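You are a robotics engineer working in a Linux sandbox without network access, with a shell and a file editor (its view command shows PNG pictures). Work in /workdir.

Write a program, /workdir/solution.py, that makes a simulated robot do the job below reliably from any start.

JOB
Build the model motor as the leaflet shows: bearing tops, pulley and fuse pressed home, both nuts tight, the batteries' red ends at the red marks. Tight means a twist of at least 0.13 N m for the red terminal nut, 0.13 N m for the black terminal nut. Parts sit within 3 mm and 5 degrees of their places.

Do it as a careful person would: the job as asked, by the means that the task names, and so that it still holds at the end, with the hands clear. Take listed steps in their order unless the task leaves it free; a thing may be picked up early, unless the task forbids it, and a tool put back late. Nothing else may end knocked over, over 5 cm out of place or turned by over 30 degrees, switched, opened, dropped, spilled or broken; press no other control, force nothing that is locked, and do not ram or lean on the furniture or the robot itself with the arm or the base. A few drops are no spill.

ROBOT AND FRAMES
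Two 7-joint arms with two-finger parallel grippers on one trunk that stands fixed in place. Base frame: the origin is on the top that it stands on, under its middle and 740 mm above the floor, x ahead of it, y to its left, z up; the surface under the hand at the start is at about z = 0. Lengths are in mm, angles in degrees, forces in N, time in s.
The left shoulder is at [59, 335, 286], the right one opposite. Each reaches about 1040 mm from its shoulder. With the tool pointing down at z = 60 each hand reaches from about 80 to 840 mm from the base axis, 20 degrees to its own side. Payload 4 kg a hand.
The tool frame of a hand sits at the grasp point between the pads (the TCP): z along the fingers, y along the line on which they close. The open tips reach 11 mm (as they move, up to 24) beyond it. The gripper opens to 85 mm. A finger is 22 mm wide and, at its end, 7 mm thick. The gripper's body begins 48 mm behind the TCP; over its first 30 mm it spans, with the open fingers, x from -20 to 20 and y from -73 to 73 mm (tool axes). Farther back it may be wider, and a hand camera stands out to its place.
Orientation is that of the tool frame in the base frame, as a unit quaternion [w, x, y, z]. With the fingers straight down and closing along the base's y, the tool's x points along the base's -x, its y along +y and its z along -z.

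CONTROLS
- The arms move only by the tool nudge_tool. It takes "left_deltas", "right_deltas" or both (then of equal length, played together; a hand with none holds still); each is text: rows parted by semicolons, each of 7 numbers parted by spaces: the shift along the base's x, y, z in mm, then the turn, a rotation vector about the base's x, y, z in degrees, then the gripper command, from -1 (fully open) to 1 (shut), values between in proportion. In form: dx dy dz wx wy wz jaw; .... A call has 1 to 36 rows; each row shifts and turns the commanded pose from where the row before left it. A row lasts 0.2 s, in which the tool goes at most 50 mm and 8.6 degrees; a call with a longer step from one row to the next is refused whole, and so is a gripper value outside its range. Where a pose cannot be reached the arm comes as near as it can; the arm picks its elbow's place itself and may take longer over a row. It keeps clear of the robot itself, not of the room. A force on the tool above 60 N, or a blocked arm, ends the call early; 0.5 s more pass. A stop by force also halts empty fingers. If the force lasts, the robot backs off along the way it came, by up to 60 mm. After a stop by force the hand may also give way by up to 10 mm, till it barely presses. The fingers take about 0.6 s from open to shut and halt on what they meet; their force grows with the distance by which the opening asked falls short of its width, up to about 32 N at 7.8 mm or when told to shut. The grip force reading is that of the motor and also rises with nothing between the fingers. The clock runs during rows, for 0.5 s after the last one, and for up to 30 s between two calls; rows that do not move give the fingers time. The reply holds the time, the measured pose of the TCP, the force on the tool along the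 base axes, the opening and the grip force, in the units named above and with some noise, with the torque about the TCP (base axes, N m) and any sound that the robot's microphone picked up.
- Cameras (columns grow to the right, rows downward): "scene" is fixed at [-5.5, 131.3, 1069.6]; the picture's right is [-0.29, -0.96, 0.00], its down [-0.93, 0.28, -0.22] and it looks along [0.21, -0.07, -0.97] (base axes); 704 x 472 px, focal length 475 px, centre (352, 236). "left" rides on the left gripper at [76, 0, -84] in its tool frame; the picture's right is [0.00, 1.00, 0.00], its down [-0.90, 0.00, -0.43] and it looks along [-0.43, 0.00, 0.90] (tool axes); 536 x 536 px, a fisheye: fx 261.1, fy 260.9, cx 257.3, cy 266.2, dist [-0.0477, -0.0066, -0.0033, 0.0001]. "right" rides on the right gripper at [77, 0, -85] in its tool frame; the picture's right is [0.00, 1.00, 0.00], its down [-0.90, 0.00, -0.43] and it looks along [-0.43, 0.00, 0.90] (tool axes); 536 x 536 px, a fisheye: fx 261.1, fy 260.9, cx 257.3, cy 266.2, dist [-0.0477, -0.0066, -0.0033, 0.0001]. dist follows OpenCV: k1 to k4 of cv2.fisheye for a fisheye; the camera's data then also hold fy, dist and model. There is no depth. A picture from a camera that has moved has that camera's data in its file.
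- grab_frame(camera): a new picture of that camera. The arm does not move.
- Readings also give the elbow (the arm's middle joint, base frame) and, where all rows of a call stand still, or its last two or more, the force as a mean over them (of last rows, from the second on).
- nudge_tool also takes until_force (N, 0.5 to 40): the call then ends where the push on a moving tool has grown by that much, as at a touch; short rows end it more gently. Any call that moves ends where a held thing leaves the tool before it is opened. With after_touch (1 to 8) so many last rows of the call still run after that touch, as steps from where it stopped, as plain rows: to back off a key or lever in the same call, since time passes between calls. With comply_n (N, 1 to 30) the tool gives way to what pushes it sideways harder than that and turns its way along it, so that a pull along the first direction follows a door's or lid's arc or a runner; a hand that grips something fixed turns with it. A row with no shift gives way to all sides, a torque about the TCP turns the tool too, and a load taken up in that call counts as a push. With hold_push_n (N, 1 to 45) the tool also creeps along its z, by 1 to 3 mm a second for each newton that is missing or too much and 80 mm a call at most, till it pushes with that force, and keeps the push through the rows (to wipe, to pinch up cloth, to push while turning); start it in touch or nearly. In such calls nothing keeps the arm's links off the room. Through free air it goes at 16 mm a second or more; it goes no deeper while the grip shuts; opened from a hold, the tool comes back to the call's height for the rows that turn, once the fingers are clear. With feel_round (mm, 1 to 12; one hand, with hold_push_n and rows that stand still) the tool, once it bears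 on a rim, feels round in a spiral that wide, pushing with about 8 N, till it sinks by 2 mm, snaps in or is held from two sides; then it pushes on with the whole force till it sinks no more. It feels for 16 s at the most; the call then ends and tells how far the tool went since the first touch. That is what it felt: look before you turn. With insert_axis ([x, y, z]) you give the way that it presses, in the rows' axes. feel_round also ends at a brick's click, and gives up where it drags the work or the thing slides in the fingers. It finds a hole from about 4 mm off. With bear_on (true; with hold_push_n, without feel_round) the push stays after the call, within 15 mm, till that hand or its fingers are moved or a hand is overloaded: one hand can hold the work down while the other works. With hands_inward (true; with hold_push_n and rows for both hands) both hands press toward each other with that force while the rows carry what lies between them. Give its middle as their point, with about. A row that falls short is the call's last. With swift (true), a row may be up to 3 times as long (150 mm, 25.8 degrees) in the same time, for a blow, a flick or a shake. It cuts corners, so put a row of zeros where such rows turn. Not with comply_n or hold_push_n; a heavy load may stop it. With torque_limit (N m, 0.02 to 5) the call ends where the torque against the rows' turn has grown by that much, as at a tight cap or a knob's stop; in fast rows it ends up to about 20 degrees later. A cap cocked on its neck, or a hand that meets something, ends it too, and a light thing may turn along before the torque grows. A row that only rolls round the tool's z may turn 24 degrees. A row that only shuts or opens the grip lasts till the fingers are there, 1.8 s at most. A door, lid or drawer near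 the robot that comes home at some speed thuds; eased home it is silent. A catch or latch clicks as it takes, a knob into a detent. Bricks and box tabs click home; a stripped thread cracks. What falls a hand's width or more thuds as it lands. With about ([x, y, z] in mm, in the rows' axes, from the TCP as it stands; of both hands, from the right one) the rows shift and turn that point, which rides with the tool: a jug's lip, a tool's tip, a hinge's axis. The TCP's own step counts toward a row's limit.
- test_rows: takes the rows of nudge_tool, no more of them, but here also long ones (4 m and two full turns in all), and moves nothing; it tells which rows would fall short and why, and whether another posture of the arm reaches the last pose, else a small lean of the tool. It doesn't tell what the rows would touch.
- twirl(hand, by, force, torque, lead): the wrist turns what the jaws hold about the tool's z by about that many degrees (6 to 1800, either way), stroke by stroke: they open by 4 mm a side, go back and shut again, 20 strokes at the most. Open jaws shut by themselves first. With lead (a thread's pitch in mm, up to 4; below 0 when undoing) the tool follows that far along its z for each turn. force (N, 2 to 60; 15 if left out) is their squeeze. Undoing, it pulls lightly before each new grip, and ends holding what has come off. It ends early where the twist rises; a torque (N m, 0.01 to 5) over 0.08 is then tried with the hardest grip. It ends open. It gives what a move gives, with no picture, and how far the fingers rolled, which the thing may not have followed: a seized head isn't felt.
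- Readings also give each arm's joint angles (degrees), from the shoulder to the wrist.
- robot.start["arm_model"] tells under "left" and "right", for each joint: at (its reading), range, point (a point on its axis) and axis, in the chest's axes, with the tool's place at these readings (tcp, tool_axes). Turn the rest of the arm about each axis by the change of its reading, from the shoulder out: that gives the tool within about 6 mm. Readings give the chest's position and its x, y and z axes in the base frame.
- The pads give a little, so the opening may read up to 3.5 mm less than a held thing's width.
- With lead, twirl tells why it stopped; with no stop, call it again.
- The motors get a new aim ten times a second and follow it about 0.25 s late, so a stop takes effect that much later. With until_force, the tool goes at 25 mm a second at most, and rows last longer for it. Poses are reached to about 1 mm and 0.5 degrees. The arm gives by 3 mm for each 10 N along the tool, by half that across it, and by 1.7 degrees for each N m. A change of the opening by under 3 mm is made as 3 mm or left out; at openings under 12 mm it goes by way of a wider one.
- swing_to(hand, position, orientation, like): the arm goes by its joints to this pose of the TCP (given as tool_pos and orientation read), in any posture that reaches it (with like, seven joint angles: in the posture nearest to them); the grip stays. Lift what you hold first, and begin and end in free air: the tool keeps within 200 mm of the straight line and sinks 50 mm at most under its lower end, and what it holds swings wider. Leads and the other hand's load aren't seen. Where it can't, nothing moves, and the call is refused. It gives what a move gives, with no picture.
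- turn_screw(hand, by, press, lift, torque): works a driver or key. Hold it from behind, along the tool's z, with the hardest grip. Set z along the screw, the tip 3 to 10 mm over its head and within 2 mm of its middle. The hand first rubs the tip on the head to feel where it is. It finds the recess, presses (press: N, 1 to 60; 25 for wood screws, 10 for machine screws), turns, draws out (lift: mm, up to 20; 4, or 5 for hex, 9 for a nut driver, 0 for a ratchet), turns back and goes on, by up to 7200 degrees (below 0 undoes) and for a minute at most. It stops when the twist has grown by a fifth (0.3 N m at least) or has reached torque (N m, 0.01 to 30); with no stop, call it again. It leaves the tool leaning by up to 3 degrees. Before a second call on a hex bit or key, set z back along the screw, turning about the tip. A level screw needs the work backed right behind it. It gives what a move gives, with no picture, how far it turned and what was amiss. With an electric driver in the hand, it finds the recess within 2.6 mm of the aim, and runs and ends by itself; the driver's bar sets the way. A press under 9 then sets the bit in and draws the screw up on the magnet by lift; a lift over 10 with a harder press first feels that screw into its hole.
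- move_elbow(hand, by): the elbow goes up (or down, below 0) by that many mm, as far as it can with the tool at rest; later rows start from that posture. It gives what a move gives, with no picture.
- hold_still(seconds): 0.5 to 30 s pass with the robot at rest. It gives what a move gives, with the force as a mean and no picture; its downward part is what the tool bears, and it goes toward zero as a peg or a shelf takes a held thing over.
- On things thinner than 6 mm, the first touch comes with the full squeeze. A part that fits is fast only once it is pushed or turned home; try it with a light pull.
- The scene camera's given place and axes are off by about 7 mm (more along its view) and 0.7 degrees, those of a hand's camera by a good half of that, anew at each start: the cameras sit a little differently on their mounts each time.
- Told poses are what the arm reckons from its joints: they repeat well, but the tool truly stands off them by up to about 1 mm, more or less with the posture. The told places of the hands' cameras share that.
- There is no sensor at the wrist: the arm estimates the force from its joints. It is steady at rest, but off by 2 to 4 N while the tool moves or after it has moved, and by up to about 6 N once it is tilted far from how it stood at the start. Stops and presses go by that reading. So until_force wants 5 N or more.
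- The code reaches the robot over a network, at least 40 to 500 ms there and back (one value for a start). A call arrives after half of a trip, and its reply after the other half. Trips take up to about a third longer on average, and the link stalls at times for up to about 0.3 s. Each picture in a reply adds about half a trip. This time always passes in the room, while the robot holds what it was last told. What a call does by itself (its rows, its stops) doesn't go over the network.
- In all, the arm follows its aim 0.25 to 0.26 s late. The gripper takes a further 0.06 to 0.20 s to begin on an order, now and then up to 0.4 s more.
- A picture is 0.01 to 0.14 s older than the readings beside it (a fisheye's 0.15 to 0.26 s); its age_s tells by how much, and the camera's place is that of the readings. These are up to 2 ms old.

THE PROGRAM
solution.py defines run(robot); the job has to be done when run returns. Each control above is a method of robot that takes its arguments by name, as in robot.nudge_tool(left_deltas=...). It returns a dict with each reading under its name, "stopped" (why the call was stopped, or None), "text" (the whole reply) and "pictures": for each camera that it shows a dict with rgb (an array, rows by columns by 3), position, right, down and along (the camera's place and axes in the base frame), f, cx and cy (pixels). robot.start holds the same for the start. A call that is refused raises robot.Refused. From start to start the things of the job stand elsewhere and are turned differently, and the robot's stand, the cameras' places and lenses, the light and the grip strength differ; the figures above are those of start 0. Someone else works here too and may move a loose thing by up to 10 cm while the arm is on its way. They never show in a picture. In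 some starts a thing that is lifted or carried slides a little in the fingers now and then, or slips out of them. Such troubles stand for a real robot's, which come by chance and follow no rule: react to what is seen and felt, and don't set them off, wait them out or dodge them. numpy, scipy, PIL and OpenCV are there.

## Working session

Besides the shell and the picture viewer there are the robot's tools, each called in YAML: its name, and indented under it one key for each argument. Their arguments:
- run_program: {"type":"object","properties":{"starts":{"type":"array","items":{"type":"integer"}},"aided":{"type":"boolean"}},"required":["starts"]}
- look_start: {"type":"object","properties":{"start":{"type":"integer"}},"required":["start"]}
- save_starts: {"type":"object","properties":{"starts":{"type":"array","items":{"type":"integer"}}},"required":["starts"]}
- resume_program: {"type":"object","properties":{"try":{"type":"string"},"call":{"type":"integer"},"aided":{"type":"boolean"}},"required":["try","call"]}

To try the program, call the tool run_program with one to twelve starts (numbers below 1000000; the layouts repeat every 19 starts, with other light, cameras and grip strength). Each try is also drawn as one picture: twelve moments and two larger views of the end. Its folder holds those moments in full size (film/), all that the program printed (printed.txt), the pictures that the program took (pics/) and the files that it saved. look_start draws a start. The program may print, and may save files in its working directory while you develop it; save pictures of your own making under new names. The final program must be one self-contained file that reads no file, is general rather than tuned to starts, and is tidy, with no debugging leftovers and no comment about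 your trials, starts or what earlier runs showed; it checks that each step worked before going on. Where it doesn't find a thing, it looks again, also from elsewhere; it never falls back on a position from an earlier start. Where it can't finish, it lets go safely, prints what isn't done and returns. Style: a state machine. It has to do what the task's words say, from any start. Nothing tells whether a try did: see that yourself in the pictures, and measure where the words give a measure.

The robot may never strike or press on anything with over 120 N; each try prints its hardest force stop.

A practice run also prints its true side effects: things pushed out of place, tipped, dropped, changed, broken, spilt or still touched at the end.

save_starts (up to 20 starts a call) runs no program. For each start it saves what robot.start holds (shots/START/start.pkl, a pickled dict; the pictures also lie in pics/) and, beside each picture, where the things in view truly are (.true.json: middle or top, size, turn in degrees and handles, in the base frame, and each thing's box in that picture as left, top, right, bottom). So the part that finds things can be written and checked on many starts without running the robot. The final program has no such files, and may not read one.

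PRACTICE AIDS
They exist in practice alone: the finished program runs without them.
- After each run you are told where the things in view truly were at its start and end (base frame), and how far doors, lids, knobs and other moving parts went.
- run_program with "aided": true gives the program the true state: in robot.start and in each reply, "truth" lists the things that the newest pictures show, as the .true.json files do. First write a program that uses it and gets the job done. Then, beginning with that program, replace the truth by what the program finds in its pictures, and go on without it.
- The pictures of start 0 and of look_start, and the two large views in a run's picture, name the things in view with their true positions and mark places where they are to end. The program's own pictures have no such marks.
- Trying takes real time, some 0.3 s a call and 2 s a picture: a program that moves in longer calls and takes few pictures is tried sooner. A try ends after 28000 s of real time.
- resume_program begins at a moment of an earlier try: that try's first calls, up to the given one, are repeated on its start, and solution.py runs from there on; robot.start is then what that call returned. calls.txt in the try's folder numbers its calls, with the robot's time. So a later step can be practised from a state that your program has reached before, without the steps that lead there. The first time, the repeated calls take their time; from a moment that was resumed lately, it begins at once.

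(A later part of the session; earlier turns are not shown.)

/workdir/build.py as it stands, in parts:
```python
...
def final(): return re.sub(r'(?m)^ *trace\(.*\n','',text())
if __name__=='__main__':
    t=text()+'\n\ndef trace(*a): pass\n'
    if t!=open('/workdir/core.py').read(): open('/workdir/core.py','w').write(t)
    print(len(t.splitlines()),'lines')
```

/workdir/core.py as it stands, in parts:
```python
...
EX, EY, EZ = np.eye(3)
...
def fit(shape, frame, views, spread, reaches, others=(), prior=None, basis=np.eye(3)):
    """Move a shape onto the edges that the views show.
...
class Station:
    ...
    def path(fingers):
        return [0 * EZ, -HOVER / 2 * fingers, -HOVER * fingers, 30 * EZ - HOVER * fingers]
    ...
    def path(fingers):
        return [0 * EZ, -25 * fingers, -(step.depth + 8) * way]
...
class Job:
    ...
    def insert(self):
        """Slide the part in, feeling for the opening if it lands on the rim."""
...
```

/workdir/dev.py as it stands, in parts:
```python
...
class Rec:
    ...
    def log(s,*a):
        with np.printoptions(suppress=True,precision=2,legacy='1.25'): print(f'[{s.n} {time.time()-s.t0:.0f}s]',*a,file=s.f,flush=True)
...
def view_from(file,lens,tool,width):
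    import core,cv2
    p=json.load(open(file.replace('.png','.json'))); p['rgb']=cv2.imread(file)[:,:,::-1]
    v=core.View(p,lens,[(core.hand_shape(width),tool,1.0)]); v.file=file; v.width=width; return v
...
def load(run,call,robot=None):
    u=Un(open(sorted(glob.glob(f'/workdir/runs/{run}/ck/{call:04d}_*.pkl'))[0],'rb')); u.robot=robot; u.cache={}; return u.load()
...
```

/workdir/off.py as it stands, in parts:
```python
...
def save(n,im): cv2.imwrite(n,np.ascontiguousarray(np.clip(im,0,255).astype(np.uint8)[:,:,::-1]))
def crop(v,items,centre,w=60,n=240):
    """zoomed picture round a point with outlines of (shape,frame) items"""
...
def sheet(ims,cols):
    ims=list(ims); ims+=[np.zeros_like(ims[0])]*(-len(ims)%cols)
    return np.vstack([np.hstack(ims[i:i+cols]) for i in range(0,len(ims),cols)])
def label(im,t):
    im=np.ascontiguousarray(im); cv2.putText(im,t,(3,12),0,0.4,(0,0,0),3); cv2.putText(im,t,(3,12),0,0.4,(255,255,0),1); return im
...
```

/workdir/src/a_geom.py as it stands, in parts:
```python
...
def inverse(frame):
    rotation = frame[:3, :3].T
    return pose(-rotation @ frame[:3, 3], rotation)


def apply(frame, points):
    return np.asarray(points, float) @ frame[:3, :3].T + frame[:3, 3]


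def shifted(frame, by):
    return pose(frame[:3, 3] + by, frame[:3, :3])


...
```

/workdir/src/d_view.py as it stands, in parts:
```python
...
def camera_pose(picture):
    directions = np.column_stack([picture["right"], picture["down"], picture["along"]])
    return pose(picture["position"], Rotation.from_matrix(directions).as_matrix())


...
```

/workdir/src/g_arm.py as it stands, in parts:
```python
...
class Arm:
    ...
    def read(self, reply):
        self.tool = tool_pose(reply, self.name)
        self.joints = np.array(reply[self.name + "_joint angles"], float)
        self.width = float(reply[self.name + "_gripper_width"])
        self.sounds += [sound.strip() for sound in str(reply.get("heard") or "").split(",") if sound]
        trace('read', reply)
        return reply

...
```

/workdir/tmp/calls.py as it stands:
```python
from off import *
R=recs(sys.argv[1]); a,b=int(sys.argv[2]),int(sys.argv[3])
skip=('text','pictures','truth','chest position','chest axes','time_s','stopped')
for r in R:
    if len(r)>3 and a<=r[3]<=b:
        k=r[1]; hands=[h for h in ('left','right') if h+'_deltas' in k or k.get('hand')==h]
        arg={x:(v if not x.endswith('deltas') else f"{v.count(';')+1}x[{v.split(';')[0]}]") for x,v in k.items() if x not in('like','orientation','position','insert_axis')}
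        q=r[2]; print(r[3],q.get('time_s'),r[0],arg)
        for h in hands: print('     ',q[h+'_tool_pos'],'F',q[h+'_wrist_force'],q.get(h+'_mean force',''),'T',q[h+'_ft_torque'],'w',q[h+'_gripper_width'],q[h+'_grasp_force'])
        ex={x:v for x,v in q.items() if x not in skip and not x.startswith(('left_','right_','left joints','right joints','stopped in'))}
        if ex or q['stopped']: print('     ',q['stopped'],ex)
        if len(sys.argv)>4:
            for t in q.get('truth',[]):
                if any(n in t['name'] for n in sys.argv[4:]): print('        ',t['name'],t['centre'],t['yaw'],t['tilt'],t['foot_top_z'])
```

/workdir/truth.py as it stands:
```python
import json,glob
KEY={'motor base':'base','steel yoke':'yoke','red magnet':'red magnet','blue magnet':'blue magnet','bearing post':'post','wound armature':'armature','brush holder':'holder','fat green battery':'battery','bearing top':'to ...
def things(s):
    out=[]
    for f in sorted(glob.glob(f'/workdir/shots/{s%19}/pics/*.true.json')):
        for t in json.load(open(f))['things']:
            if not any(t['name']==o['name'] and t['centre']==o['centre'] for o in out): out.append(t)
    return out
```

```bash
cd /workdir && ./py tmp/calls.py 019_start19 132 136 "yoke" "motor base" | cut -c1-200;  ./py tmp/calls.py 019_start19 214 219 "red magnet" "motor base" yoke | cut -c1-200; ./py tmp/calls.py 019_start19 241 242 | cut -c1-200;  ./py tmp/calls.py 019_start20 463 466 "bearing top" | cut -c1-200
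```

```text
132 250.5 nudge_tool {'right_deltas': '2x[0.188 -0.137 -2.036 -0.061 0.227 0.063 1.000]'}
      [277.6, 93.7, 59.8] F [-1.0, -0.1, -1.2]  T [-0.1, -0.11, 0.01] w 17.6 26.9
         motor base [277.0, 32.0, 34.0] -24.0 0 [0.0, 67.0]
         steel yoke [266.0, 66.0, 38.0] -24.0 0 [15.0, 61.0]
133 251.9 nudge_tool {'right_deltas': '5x[-0.043 0.039 -1.763 -0.022 -0.054 0.013 1.000]', 'until_force': 6.0}
      [277.6, 93.7, 58.4] F [-0.6, 1.3, 0.0]  T [-0.23, -0.16, 0.03] w 17.6 26.0
      stopped in row 4 (right hand): the force on the tool changed by as much as was asked; the commanded pose now lies on the row's line, as far along as the tool got {}
         motor base [277.0, 32.0, 34.0] -24.0 0 [0.0, 67.0]
         steel yoke [266.0, 66.0, 37.0] -24.0 0 [14.0, 59.0]
134 269.1 nudge_tool {'right_deltas': '3x[0.000 0.000 0.000 0.000 0.000 0.000 1.000]', 'hold_push_n': 8, 'feel_round': 2.5}
      [277.8, 94.4, 57.8] F [-2.4, -2.6, 4.5] [-1.19, -1.69, 6.43] T [-0.17, -0.03, 0.02] w 17.6 27.2
      None {'the right tool went since the first touch': [0.1, 0.7, -0.2]}
         motor base [277.0, 33.0, 34.0] -24.0 0 [0.0, 67.0]
         steel yoke [266.0, 67.0, 37.0] -24.0 0 [14.0, 60.0]
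135 285.9 nudge_tool {'right_deltas': '3x[0.000 0.000 0.000 0.000 0.000 0.000 1.000]', 'hold_push_n': 8, 'feel_round': 4}
      [283.5, 92.9, 57.5] F [-4.7, 5.9, 6.3] [-1.39, -0.61, 6.41] T [-0.24, 0.1, -0.19] w 17.6 27.0
      None {'the right tool went since the first touch': [5.9, -1.4, -0.4]}
         motor base [283.0, 32.0, 34.0] -24.0 0 [0.0, 67.0]
         steel yoke [272.0, 66.0, 37.0] -24.0 0 [14.0, 59.0]
136 302.6 nudge_tool {'right_deltas': '3x[0.000 0.000 0.000 0.000 0.000 0.000 1.000]', 'hold_push_n': 8, 'feel_round': 5.5}
      [282.9, 94.5, 57.3] F [-8.4, 0.5, 6.2] [-1.47, 0.84, 6.6] T [-0.33, -0.16, -0.56] w 17.6 27.1
      None {'the right tool went since the first touch': [-0.9, 1.5, -0.4]}
         motor base [283.0, 33.0, 34.0] -22.0 0 [0.0, 67.0]
         steel yoke [272.0, 66.0, 37.0] -22.0 1 [14.0, 61.0]
214 434.4 nudge_tool {'left_deltas': '2x[-0.041 0.133 -2.185 0.085 0.054 -0.232 1.000]'}
      [281.8, 91.6, 101.0] F [-0.1, 1.0, -0.3]  T [-0.03, -0.09, 0.06] w 10.1 26.5
         motor base [283.0, 33.0, 34.0] -23.0 0 [0.0, 67.0]
         steel yoke [271.0, 66.0, 37.0] 158.0 0 [14.0, 59.0]
         red magnet [282.0, 91.0, 70.0] -22.0 0 [55.0, 85.0]
215 436.6 nudge_tool {'left_deltas': '9x[0.001 0.120 -1.569 0.025 0.003 0.002 1.000]', 'until_force': 6.0}
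      [282.0, 91.8, 92.6] F [-0.2, 1.6, 0.5]  T [-0.23, -0.08, 0.03] w 10.1 27.1
      stopped in row 8 (left hand): the force on the tool changed by as much as was asked; the commanded pose now lies on the row's line, as far along as the tool got {}
         motor base [283.0, 33.0, 34.0] -23.0 0 [0.0, 67.0]
         steel yoke [271.0, 66.0, 37.0] 158.0 0 [14.0, 59.0]
         red magnet [282.0, 92.0, 59.0] -22.0 2 [43.0, 74.0]
216 453.9 nudge_tool {'left_deltas': '3x[0.000 0.000 0.000 0.000 0.000 0.000 1.000]', 'hold_push_n': 8, 'feel_round': 2.5}
      [283.0, 90.2, 92.2] F [-2.4, 8.0, 6.5] [-0.76, 1.96, 6.94] T [0.17, 0.22, 0.04] w 10.1 26.7
      None {'the left tool went since the first touch': [1.1, -1.3, -0.4]}
         motor base [283.0, 32.0, 34.0] -22.0 0 [0.0, 67.0]
         steel yoke [272.0, 65.0, 37.0] 158.0 1 [14.0, 60.0]
         red magnet [283.0, 91.0, 58.0] -23.0 1 [43.0, 74.0]
217 470.6 nudge_tool {'left_deltas': '3x[0.000 0.000 0.000 0.000 0.000 0.000 1.000]', 'hold_push_n': 8, 'feel_round': 4}
      [282.5, 93.3, 91.9] F [-4.7, -1.2, 6.5] [-1.7, 1.54, 7.49] T [0.03, 0.41, 0.12] w 10.4 26.9
      None {'the left tool went since the first touch': [-0.5, 3.1, -0.4]}
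         motor base [282.0, 30.0, 34.0] -22.0 0 [0.0, 67.0]
         steel yoke [271.0, 65.0, 39.0] 157.0 4 [14.0, 65.0]
         red magnet [283.0, 92.0, 59.0] -24.0 5 [43.0, 74.0]
218 487.4 nudge_tool {'left_deltas': '3x[0.000 0.000 0.000 0.000 0.000 0.000 1.000]', 'hold_push_n': 8, 'feel_round': 5.5}
      [282.5, 93.5, 91.3] F [-1.2, -0.7, 11.3] [-1.73, -1.54, 8.02] T [0.18, 0.34, -0.03] w 10.4 26.8
      None {'the left tool went since the first touch': [-0.1, 0.3, -0.7]}
         motor base [282.0, 29.0, 34.0] -22.0 0 [0.0, 67.0]
         steel yoke [270.0, 65.0, 40.0] 157.0 6 [14.0, 66.0]
         red magnet [282.0, 92.0, 59.0] -25.0 7 [43.0, 74.0]
219 489.3 nudge_tool {'left_deltas': '1x[0.000 0.000 0.000 0.000 0.000 0.000 0.600]'}
      [282.2, 93.0, 91.4] F [0.5, 0.2, 0.8] [0.44, 0.02, 0.98] T [0.2, 0.2, -0.11] w 17.3 0.2
         motor base [282.0, 29.0, 34.0] -22.0 0 [0.0, 67.0]
         steel yoke [270.0, 63.0, 37.0] 158.0 0 [14.0, 59.0]
         red magnet [281.0, 89.0, 58.0] -22.0 4 [43.0, 74.0]
241 525.5 nudge_tool {'right_deltas': '1x[0.510 0.221 -47.093 0.084 0.082 -0.061 -0.412]'}
      [319.4, 305.4, 94.5] F [-1.1, 0.0, 1.0]  T [-0.16, -0.03, -0.02] w 60.5 1.0
242 526.2 nudge_tool {'right_deltas': '1x[-0.390 -1.979 -3.293 -0.402 0.100 -0.061 -0.412]'}
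      [319.0, 301.3, 87.4] F [-0.7, 1.0, 0.7]  T [-0.48, -0.03, 0.09] w 60.5 0.0
463 963.9 nudge_tool {'left_deltas': '1x[-0.244 0.296 -15.008 -0.233 0.220 -0.290 0.365]'}
      [393.9, -168.3, 68.4] F [-2.1, 1.7, 0.4]  T [-0.14, -0.27, 0.01] w 26.8 0.2
         bearing top [325.0, 5.0, 68.0] -13.0 0 [62.0, 74.0]
         bearing top [394.0, -169.0, 11.0] -85.0 0 [5.0, 17.0]
464 966.5 nudge_tool {'left_deltas': '10x[0.056 -0.050 -3.031 0.002 -0.023 -0.040 0.365]', 'until_force': 6.0}
      [394.8, -169.4, 39.0] F [-1.7, 1.1, 0.6]  T [-0.13, -0.24, 0.15] w 26.8 0.0
         bearing top [325.0, 5.0, 68.0] -13.0 0 [62.0, 74.0]
         bearing top [394.0, -169.0, 11.0] -85.0 0 [5.0, 17.0]
465 968.6 nudge_tool {'left_deltas': '1x[0.000 0.000 0.000 0.000 0.000 0.000 1.000]'}
      [395.5, -170.1, 41.3] F [-1.9, 1.8, 0.2] [-1.98, 1.68, 2.18] T [-0.18, -0.29, 0.16] w 0.0 27.0
      stopped in row 1 (left hand): the held thing left the tool; the commanded pose is now the measured one {}
         bearing top [325.0, 5.0, 68.0] -13.0 0 [62.0, 74.0]
         bearing top [394.0, -170.0, 11.0] -84.0 0 [5.0, 17.0]
466 969.7 nudge_tool {'left_deltas': '1x[0.000 0.000 0.000 0.000 0.000 0.000 0.365]'}
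      [395.5, -170.0, 41.1] F [-1.7, 1.9, -0.1] [-1.69, 1.81, 0.0] T [-0.23, -0.28, 0.12] w 26.8 0.1
         bearing top [325.0, 5.0, 68.0] -13.0 0 [62.0, 74.0]
         bearing top [394.0, -170.0, 11.0] -84.0 0 [5.0, 17.0]
```

```bash
cd /workdir && cat tmp/hold.py; cat tmp/zoom.py; ls runs/019_start20/ck | head -100 | tr '\n' ' '
```

```text
from off import *
import dev,json
run=sys.argv[1]; ims=[]
for call in map(int,sys.argv[2:]):
    # checkpoint at start of insert state; view taken 2 calls later
    job,name=dev.load(run,call); arm=job.plan.arm; kind=job.part.kind
    f=f'/workdir/runs/{run}/v/{call+2:04d}.png'; p=json.load(open(f.replace('.png','.json')))
    tool=camera_pose(p)@inverse(arm.mount); v=dev.view_from(f,arm.lens,tool,round(arm.width))
    prior=tool@inverse(job.plan.grasp)
    ims.append(label(crop(v,[],apply(prior,kind.shape.middle),110,480),f'{call} {job.step.name}'))
    ims.append(crop(v,[(kind.shape,prior),(kind.shape,tool@job.held),(BASE.shape,job.bench.base.frame)],apply(prior,kind.shape.middle),110,480))
save('tmp/a.png',sheet(ims,4))
from off import *
import dev,json
run=sys.argv[1]; ck=int(sys.argv[2]); job,_=dev.load(run,ck); c=np.array(eval(sys.argv[3]),float); w=float(sys.argv[4]); ims=[]
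for a in sys.argv[5:]:
    r,call=a.split(':') if ':' in a else (run,a)
    f=f'/workdir/runs/{r}/v/{int(call):04d}.png'; p=json.load(open(f.replace('.png','.json')))
    cam=[x for x in recs(r) if len(x)>3 and x[3]==int(call)][0][1]['camera']; arm=[x for x in job.arms if x.name==cam][0]
    v=dev.view_from(f,arm.lens,camera_pose(p)@inverse(arm.mount),85); job.bench.track_base(v)
    ims.append(label(crop(v,[],apply(job.bench.base.frame,c),w,450),a))
save('tmp/a.png',sheet(ims,min(4,len(ims))))
0000_001.pkl 0072_002.pkl 0082_003.pkl 0082_004.pkl 0087_005.pkl 0087_006.pkl 0093_007.pkl 0098_008.pkl 0103_009.pkl 0109_010.pkl 0119_011.pkl 0119_012.pkl 0125_013.pkl 0125_014.pkl 0131_015.pkl 0136_016.pkl 0141_017.pkl 0147_018.pkl 0155_019.pkl 0155_020.pkl 0160_021.pkl 0160_022.pkl 0166_023.pkl 0166_024.pkl 0171_025.pkl 0176_026.pkl 0181_027.pkl 0188_028.pkl 0196_029.pkl 0196_030.pkl 0200_031.pkl 0200_032.pkl 0206_033.pkl 0211_034.pkl 0216_035.pkl 0222_036.pkl 0230_037.pkl 0230_038.pkl 0234_039.pkl 0234_040.pkl 0241_041.pkl 0246_042.pkl 0252_043.pkl 0261_044.pkl 0262_045.pkl 0269_046.pkl 0269_047.pkl 0275_048.pkl 0275_049.pkl 0281_050.pkl 0286_051.pkl 0291_052.pkl 0301_053.pkl 0302_054.pkl 0307_055.pkl 0308_056.pkl 0313_057.pkl 0314_058.pkl 0314_059.pkl 0344_060.pkl 0344_061.pkl 0349_062.pkl 0349_063.pkl 0355_064.pkl 0360_065.pkl 0365_066.pkl 0372_067.pkl 0380_068.pkl 0380_069.pkl 0385_070.pkl 0385_071.pkl 0391_072.pkl 0396_073.pkl 0401_074.pkl 0407_075.pkl 0415_076.pkl 0415_077.pkl 0419_078.pkl 0419_079.pkl 0425_080.pkl 0430_081.pkl 0435_082.pkl 0442_083.pkl 0450_084.pkl 0450_085.pkl 0455_086.pkl 0455_087.pkl 0461_088.pkl 0467_089.pkl 0468_090.pkl 0468_091.pkl 0468_092.pkl 0473_093.pkl 0473_094.pkl 0479_095.pkl 0484_096.pkl 0489_097.pkl 0497_098.pkl 0505_099.pkl 0505_100.pkl 
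```

```bash
cd /workdir && cat > tmp/hold.py <<'EOF'
from off import *
import dev,json
def at(run,call):
    cks=sorted(int(os.path.basename(f)[:4]) for f in glob.glob(f'/workdir/runs/{run}/ck/*.pkl'))
    job,name=dev.load(run,max(c for c in cks if c<call)); arm=job.plan.arm
    f=f'/workdir/runs/{run}/v/{call:04d}.png'; p=json.load(open(f.replace('.png','.json')))
    tool=camera_pose(p)@inverse(arm.mount); return job,tool,dev.view_from(f,arm.lens,tool,round(arm.width))
if __name__=='__main__':
  ims=[]
  for a in sys.argv[1:]:
    run,call=a.split(':'); call=int(call); job,tool,v=at(run,call); kind=job.part.kind; prior=tool@job.held
    ims.append(label(crop(v,[],apply(prior,kind.shape.middle),90,400),f'{call} {job.step.name}'))
    ims.append(crop(v,[(kind.shape,prior)],apply(prior,kind.shape.middle),90,400))
  save('tmp/a.png',sheet(ims,4))
EOF
./py tmp/hold.py 019_start20:250 019_start20:254 019_start20:218 019_start20:367 019_start19:131 019_start19:268
```

```text
(no output)
```

View /workdir/tmp/a.png

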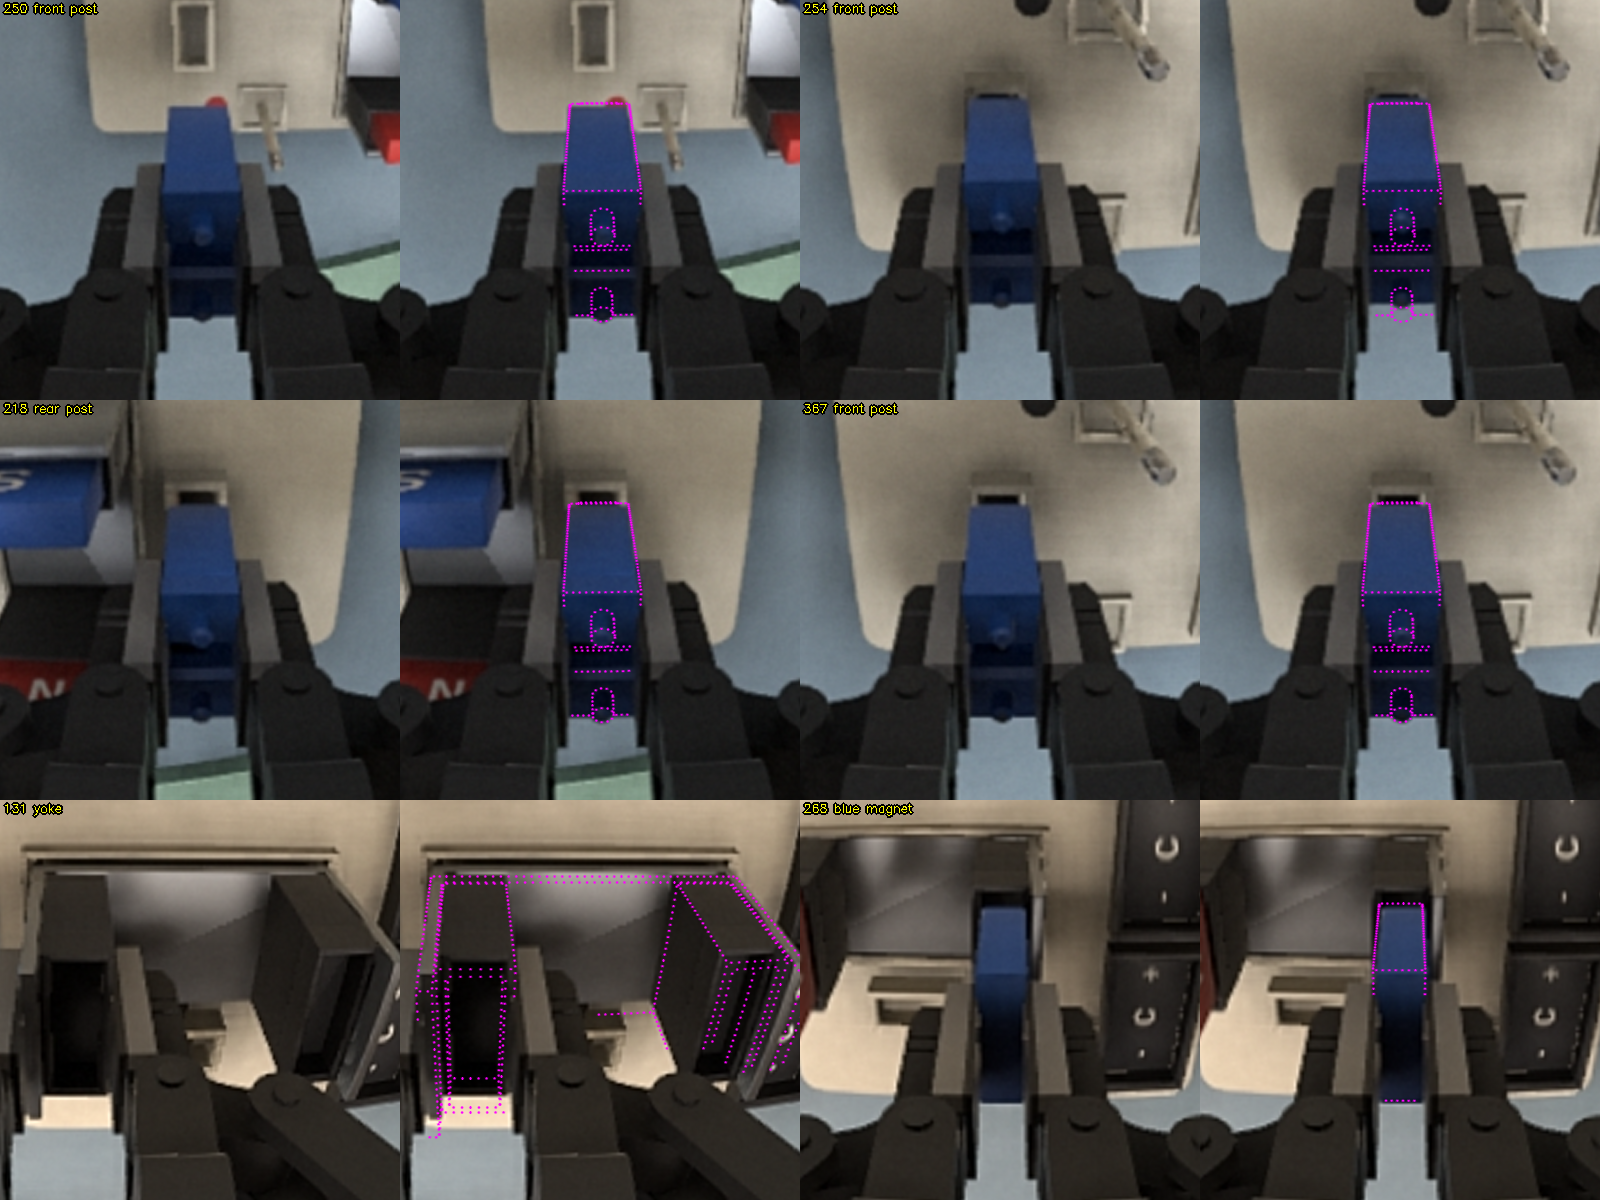

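```bash
cd /workdir && cat > tmp/scan.py <<'EOF'
from off import *
import re; sys.path.insert(0,'/workdir/tmp')
from hold import at
for run in sys.argv[1:]:
    L=open(f'/workdir/runs/{run}/log.txt').read().split('\n')
    for i,l in enumerate(L):
        m=re.match(r'\[(\d+) .*\] hold ',l)
        if not m: continue
        call=int(m[1]); job,tool,v=at(run,call); kind=job.part.kind; prior=tool@job.held; t0=time.time(); out=[]
        for d in np.arange(0,13,2.):
            f=fit(kind.shape,shifted(prior,-d*EZ),[v],(0.6,0.3,1,0.3,0.3,0.3),(2.5,2,1.5),basis=tool[:3,:3])
            out.append((f.support,apply(inverse(tool)@f.frame,kind.shape.middle)-apply(job.held,kind.shape.middle)))
        b=max(out,key=lambda o:o[0])
        print(call,job.step.name[:10].ljust(10),' '.join(f'{s:.2f}' for s,_ in out),'best',np.round(b[1],1),'zero',np.round(out[0][1],1),L[i+1].split('inhand')[1][:20],f'{time.time()-t0:.2f}s')
EOF
./py tmp/scan.py 019_start20 019_start19
```

```text
102 yoke       0.57 0.43 0.44 0.41 0.40 0.41 0.39 best [-0.5 -0.  -0.5] zero [-0.5 -0.  -0.5]  [-0.9 -0.1  0.4] ti 0.11s
105 yoke       0.65 0.64 0.45 0.42 0.47 0.48 0.47 best [-0.5  0.  -0.5] zero [-0.5  0.  -0.5]  [-0.8 -0.  -0.1] ti 0.07s
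140 red magnet 0.62 0.45 0.39 0.32 0.27 0.24 0.33 best [-0.5 -0.  -0.3] zero [-0.5 -0.  -0.3]  [-0.4  0.8 -0.2] ti 0.04s
143 red magnet 0.63 0.44 0.43 0.42 0.35 0.34 0.31 best [-0.3 -0.  -0.3] zero [-0.3 -0.  -0.3]  [ 0.4  0.2 -0.1] ti 0.03s
180 blue magne 0.72 0.71 0.50 0.47 0.43 0.40 0.37 best [-0.6 -0.3 -0.2] zero [-0.6 -0.3 -0.2]  [-0.5  0.  -0.1] ti 0.04s
183 blue magne 0.79 0.79 0.54 0.53 0.51 0.36 0.33 best [-0.4 -0.3 -0.2] zero [-0.4 -0.3 -0.2]  [-0.1 -0.3 -0.6] ti 0.03s
215 rear post  0.56 0.55 0.43 0.39 0.32 0.33 0.34 best [-0.2 -0.2 -0. ] zero [-0.2 -0.2 -0. ]  [-0.5 -0.9 -0.6] ti 0.06s
218 rear post  0.50 0.49 0.37 0.36 0.34 0.34 0.29 best [-0.2 -0.3  0.1] zero [-0.2 -0.3  0.1]  [-0.4 -0.8 -0.3] ti 0.04s
250 front post 0.54 0.46 0.41 0.36 0.35 0.32 0.35 best [-0.5 -0.2 -0.2] zero [-0.5 -0.2 -0.2]  [-0.3 -0.1 -0. ] ti 0.04s
254 front post 0.39 0.50 0.49 0.47 0.45 0.41 0.29 best [ 0.9 -0.3  3.2] zero [ 0.7 -0.3  1.1]  [ 0.3 -0.7  3.5] ti 0.04s
265 front post 0.59 0.59 0.60 0.45 0.45 0.38 0.35 best [-0.6 -0.2  3.6] zero [ 0.5 -0.2  0.8]  [-0.2  0.3  3.5] ti 0.04s
290 front post 0.58 0.56 0.42 0.39 0.35 0.41 0.42 best [-0.5 -0.2 -0.4] zero [-0.5 -0.2 -0.4]  [ 0.2 -0.5 -0.8] ti 0.04s
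293 front post 0.53 0.52 0.40 0.37 0.34 0.30 0.28 best [-0.3 -0.4  0.1] zero [-0.3 -0.4  0.1]  [-0.2 -0.7 -0.6] ti 0.04s
305 front post 0.34 0.38 0.30 0.32 0.34 0.36 0.35 best [-0.8 -0.4  1.7] zero [-0.3 -0.4  0.2]  [-4.9 -1.1 10.2] ti 0.04s
311 front post 0.41 0.50 0.43 0.48 0.40 0.42 0.36 best [-0.9 -0.4  2.4] zero [-0.3 -0.3  0.3]  [-4.6  0.2  9.9] ti 0.04s
364 front post 0.56 0.50 0.45 0.37 0.30 0.31 0.32 best [-0.2  0.1 -0.2] zero [-0.2  0.1 -0.2]  [-0.4 -0.4 -0.2] ti 0.04s
367 front post 0.54 0.38 0.40 0.41 0.40 0.31 0.32 best [-0.2  0.  -0.2] zero [-0.2  0.  -0.2]  [ 0.  -0.1 -0.4] ti 0.04s
400 armature   0.60 0.51 0.50 0.47 0.37 0.32 0.35 best [-0.6  0.  -0.1] zero [-0.6  0.  -0.1]  [-0.6 -0.6  0.8] ti 0.08s
403 armature   0.65 0.64 0.53 0.37 0.38 0.39 0.38 best [-0.5  0.1 -0.2] zero [-0.5  0.1 -0.2]  [-1.5 -0.3  1. ] ti 0.07s
434 rear beari 0.26 0.26 0.22 0.18 0.15 0.15 0.15 best [ 0.4 -0.   0.6] zero [ 0.4 -0.   0.6]  [-0.6  0.3 -0.1] ti 0.05s
437 rear beari 0.86 0.07 0.06 0.06 0.31 0.31 0.31 best [-0.8  0.  -1.5] zero [-0.8  0.  -1.5]  [-0.3 -0.2 -0.3] ti 0.04s
488 front bear 0.79 0.12 0.12 0.13 0.12 0.14 0.12 best [-0.5 -0.  -1. ] zero [-0.5 -0.  -1. ]  [-0.8 -0.7 -0.8] ti 0.04s
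491 front bear 0.79 0.14 0.10 0.12 0.19 0.18 0.18 best [-0.5 -0.  -1. ] zero [-0.5 -0.  -1. ]  [-1.  -0.7 -0.8] ti 0.04s
128 yoke       0.40 0.47 0.60 0.60 0.60 0.41 0.38 best [0.3 0.2 4.9] zero [0.5 0.2 1.5]  [0.8 1.  5.2] tilt  0.06s
131 yoke       0.43 0.47 0.62 0.62 0.45 0.42 0.41 best [0.3 0.3 5.1] zero [0.7 0.2 2. ]  [0.7 1.2 4.7] tilt  0.06s
142 yoke       0.46 0.61 0.61 0.61 0.45 0.45 0.38 best [0.3 0.3 3.6] zero [0.3 0.3 2.1]  [0.5 1.4 3.5] tilt  0.06s
167 yoke       0.61 0.61 0.40 0.40 0.38 0.39 0.39 best [0.  0.6 0.1] zero [0.  0.6 0.1]  [ 0.4  0.7 -0.3] ti 0.06s
170 yoke       0.61 0.61 0.38 0.37 0.35 0.44 0.45 best [0.  0.6 0.2] zero [0.  0.6 0.2]  [ 0.7  0.2 -0.5] ti 0.06s
210 red magnet 0.68 0.69 0.69 0.48 0.49 0.48 0.49 best [-0.4  0.4  1.4] zero [0.  0.4 0.6]  [ 0.6  0.7 -0.5] ti 0.02s
213 red magnet 0.78 0.80 0.62 0.59 0.53 0.52 0.49 best [-0.4  0.4  1.4] zero [-0.   0.4  0.4]  [0.2 1.  0.5] tilt  0.03s
265 blue magne 0.74 0.63 0.62 0.62 0.62 0.63 0.64 best [-0.5  0.3 -0.4] zero [-0.5  0.3 -0.4]  [ 0.   1.3 -0.4] ti 0.03s
268 blue magne 0.39 0.32 0.38 0.40 0.33 0.37 0.25 best [0.2 0.3 6.2] zero [-0.2  0.1 -0.5]  [ 0.2  1.4 -1.1] ti 0.03s
299 rear post  0.58 0.58 0.43 0.37 0.33 0.31 0.36 best [-0.6  0.3  0.9] zero [-0.2  0.3  0.2]  [-1.3  1.7  0.1] ti 0.04s
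302 rear post  0.47 0.48 0.31 0.33 0.34 0.33 0.36 best [-0.6  0.4  0.9] zero [-0.1  0.4  0.3]  [-1.2  1.1 -0.8] ti 0.04s
335 front post 0.57 0.59 0.55 0.41 0.39 0.32 0.33 best [-0.2  0.4  1.4] zero [0.2 0.4 0.4]  [0.4 0.7 0.5] tilt  0.04s
338 front post 0.53 0.50 0.50 0.38 0.40 0.38 0.30 best [0.3 0.4 0.5] zero [0.3 0.4 0.5]  [ 0.5  0.5 -0.4] ti 0.04s
373 armature   0.60 0.60 0.46 0.40 0.40 0.38 0.36 best [-0.3  0.2  0. ] zero [-0.3  0.2 -0.1]  [-1.2 -0.6 -0. ] ti 0.06s
376 armature   0.60 0.60 0.44 0.31 0.32 0.30 0.29 best [-0.2  0.3  0. ] zero [-0.2  0.3 -0.1]  [-0.9 -0.6 -0.3] ti 0.06s
410 rear beari 0.60 0.59 0.11 0.11 0.12 0.41 0.41 best [ 0.1  0.5 -0.1] zero [ 0.1  0.5 -0.1]  [ 0.1  0.4 -0.4] ti 0.03s
413 rear beari 0.75 0.75 0.10 0.11 0.11 0.24 0.22 best [ 0.2  0.5 -0.2] zero [ 0.2  0.5 -0.2]  [ 0.7  1.  -0.6] ti 0.04s
465 front bear 0.79 0.78 0.72 0.11 0.11 0.10 0.12 best [0.2 0.2 0. ] zero [0.2 0.2 0. ]  [-0.1  0.9 -0.4] ti 0.04s
468 front bear 0.76 0.76 0.69 0.04 0.07 0.09 0.15 best [0.2 0.2 0.1] zero [0.2 0.2 0.1]  [-0.4  0.6 -0.9] ti 0.04s
```

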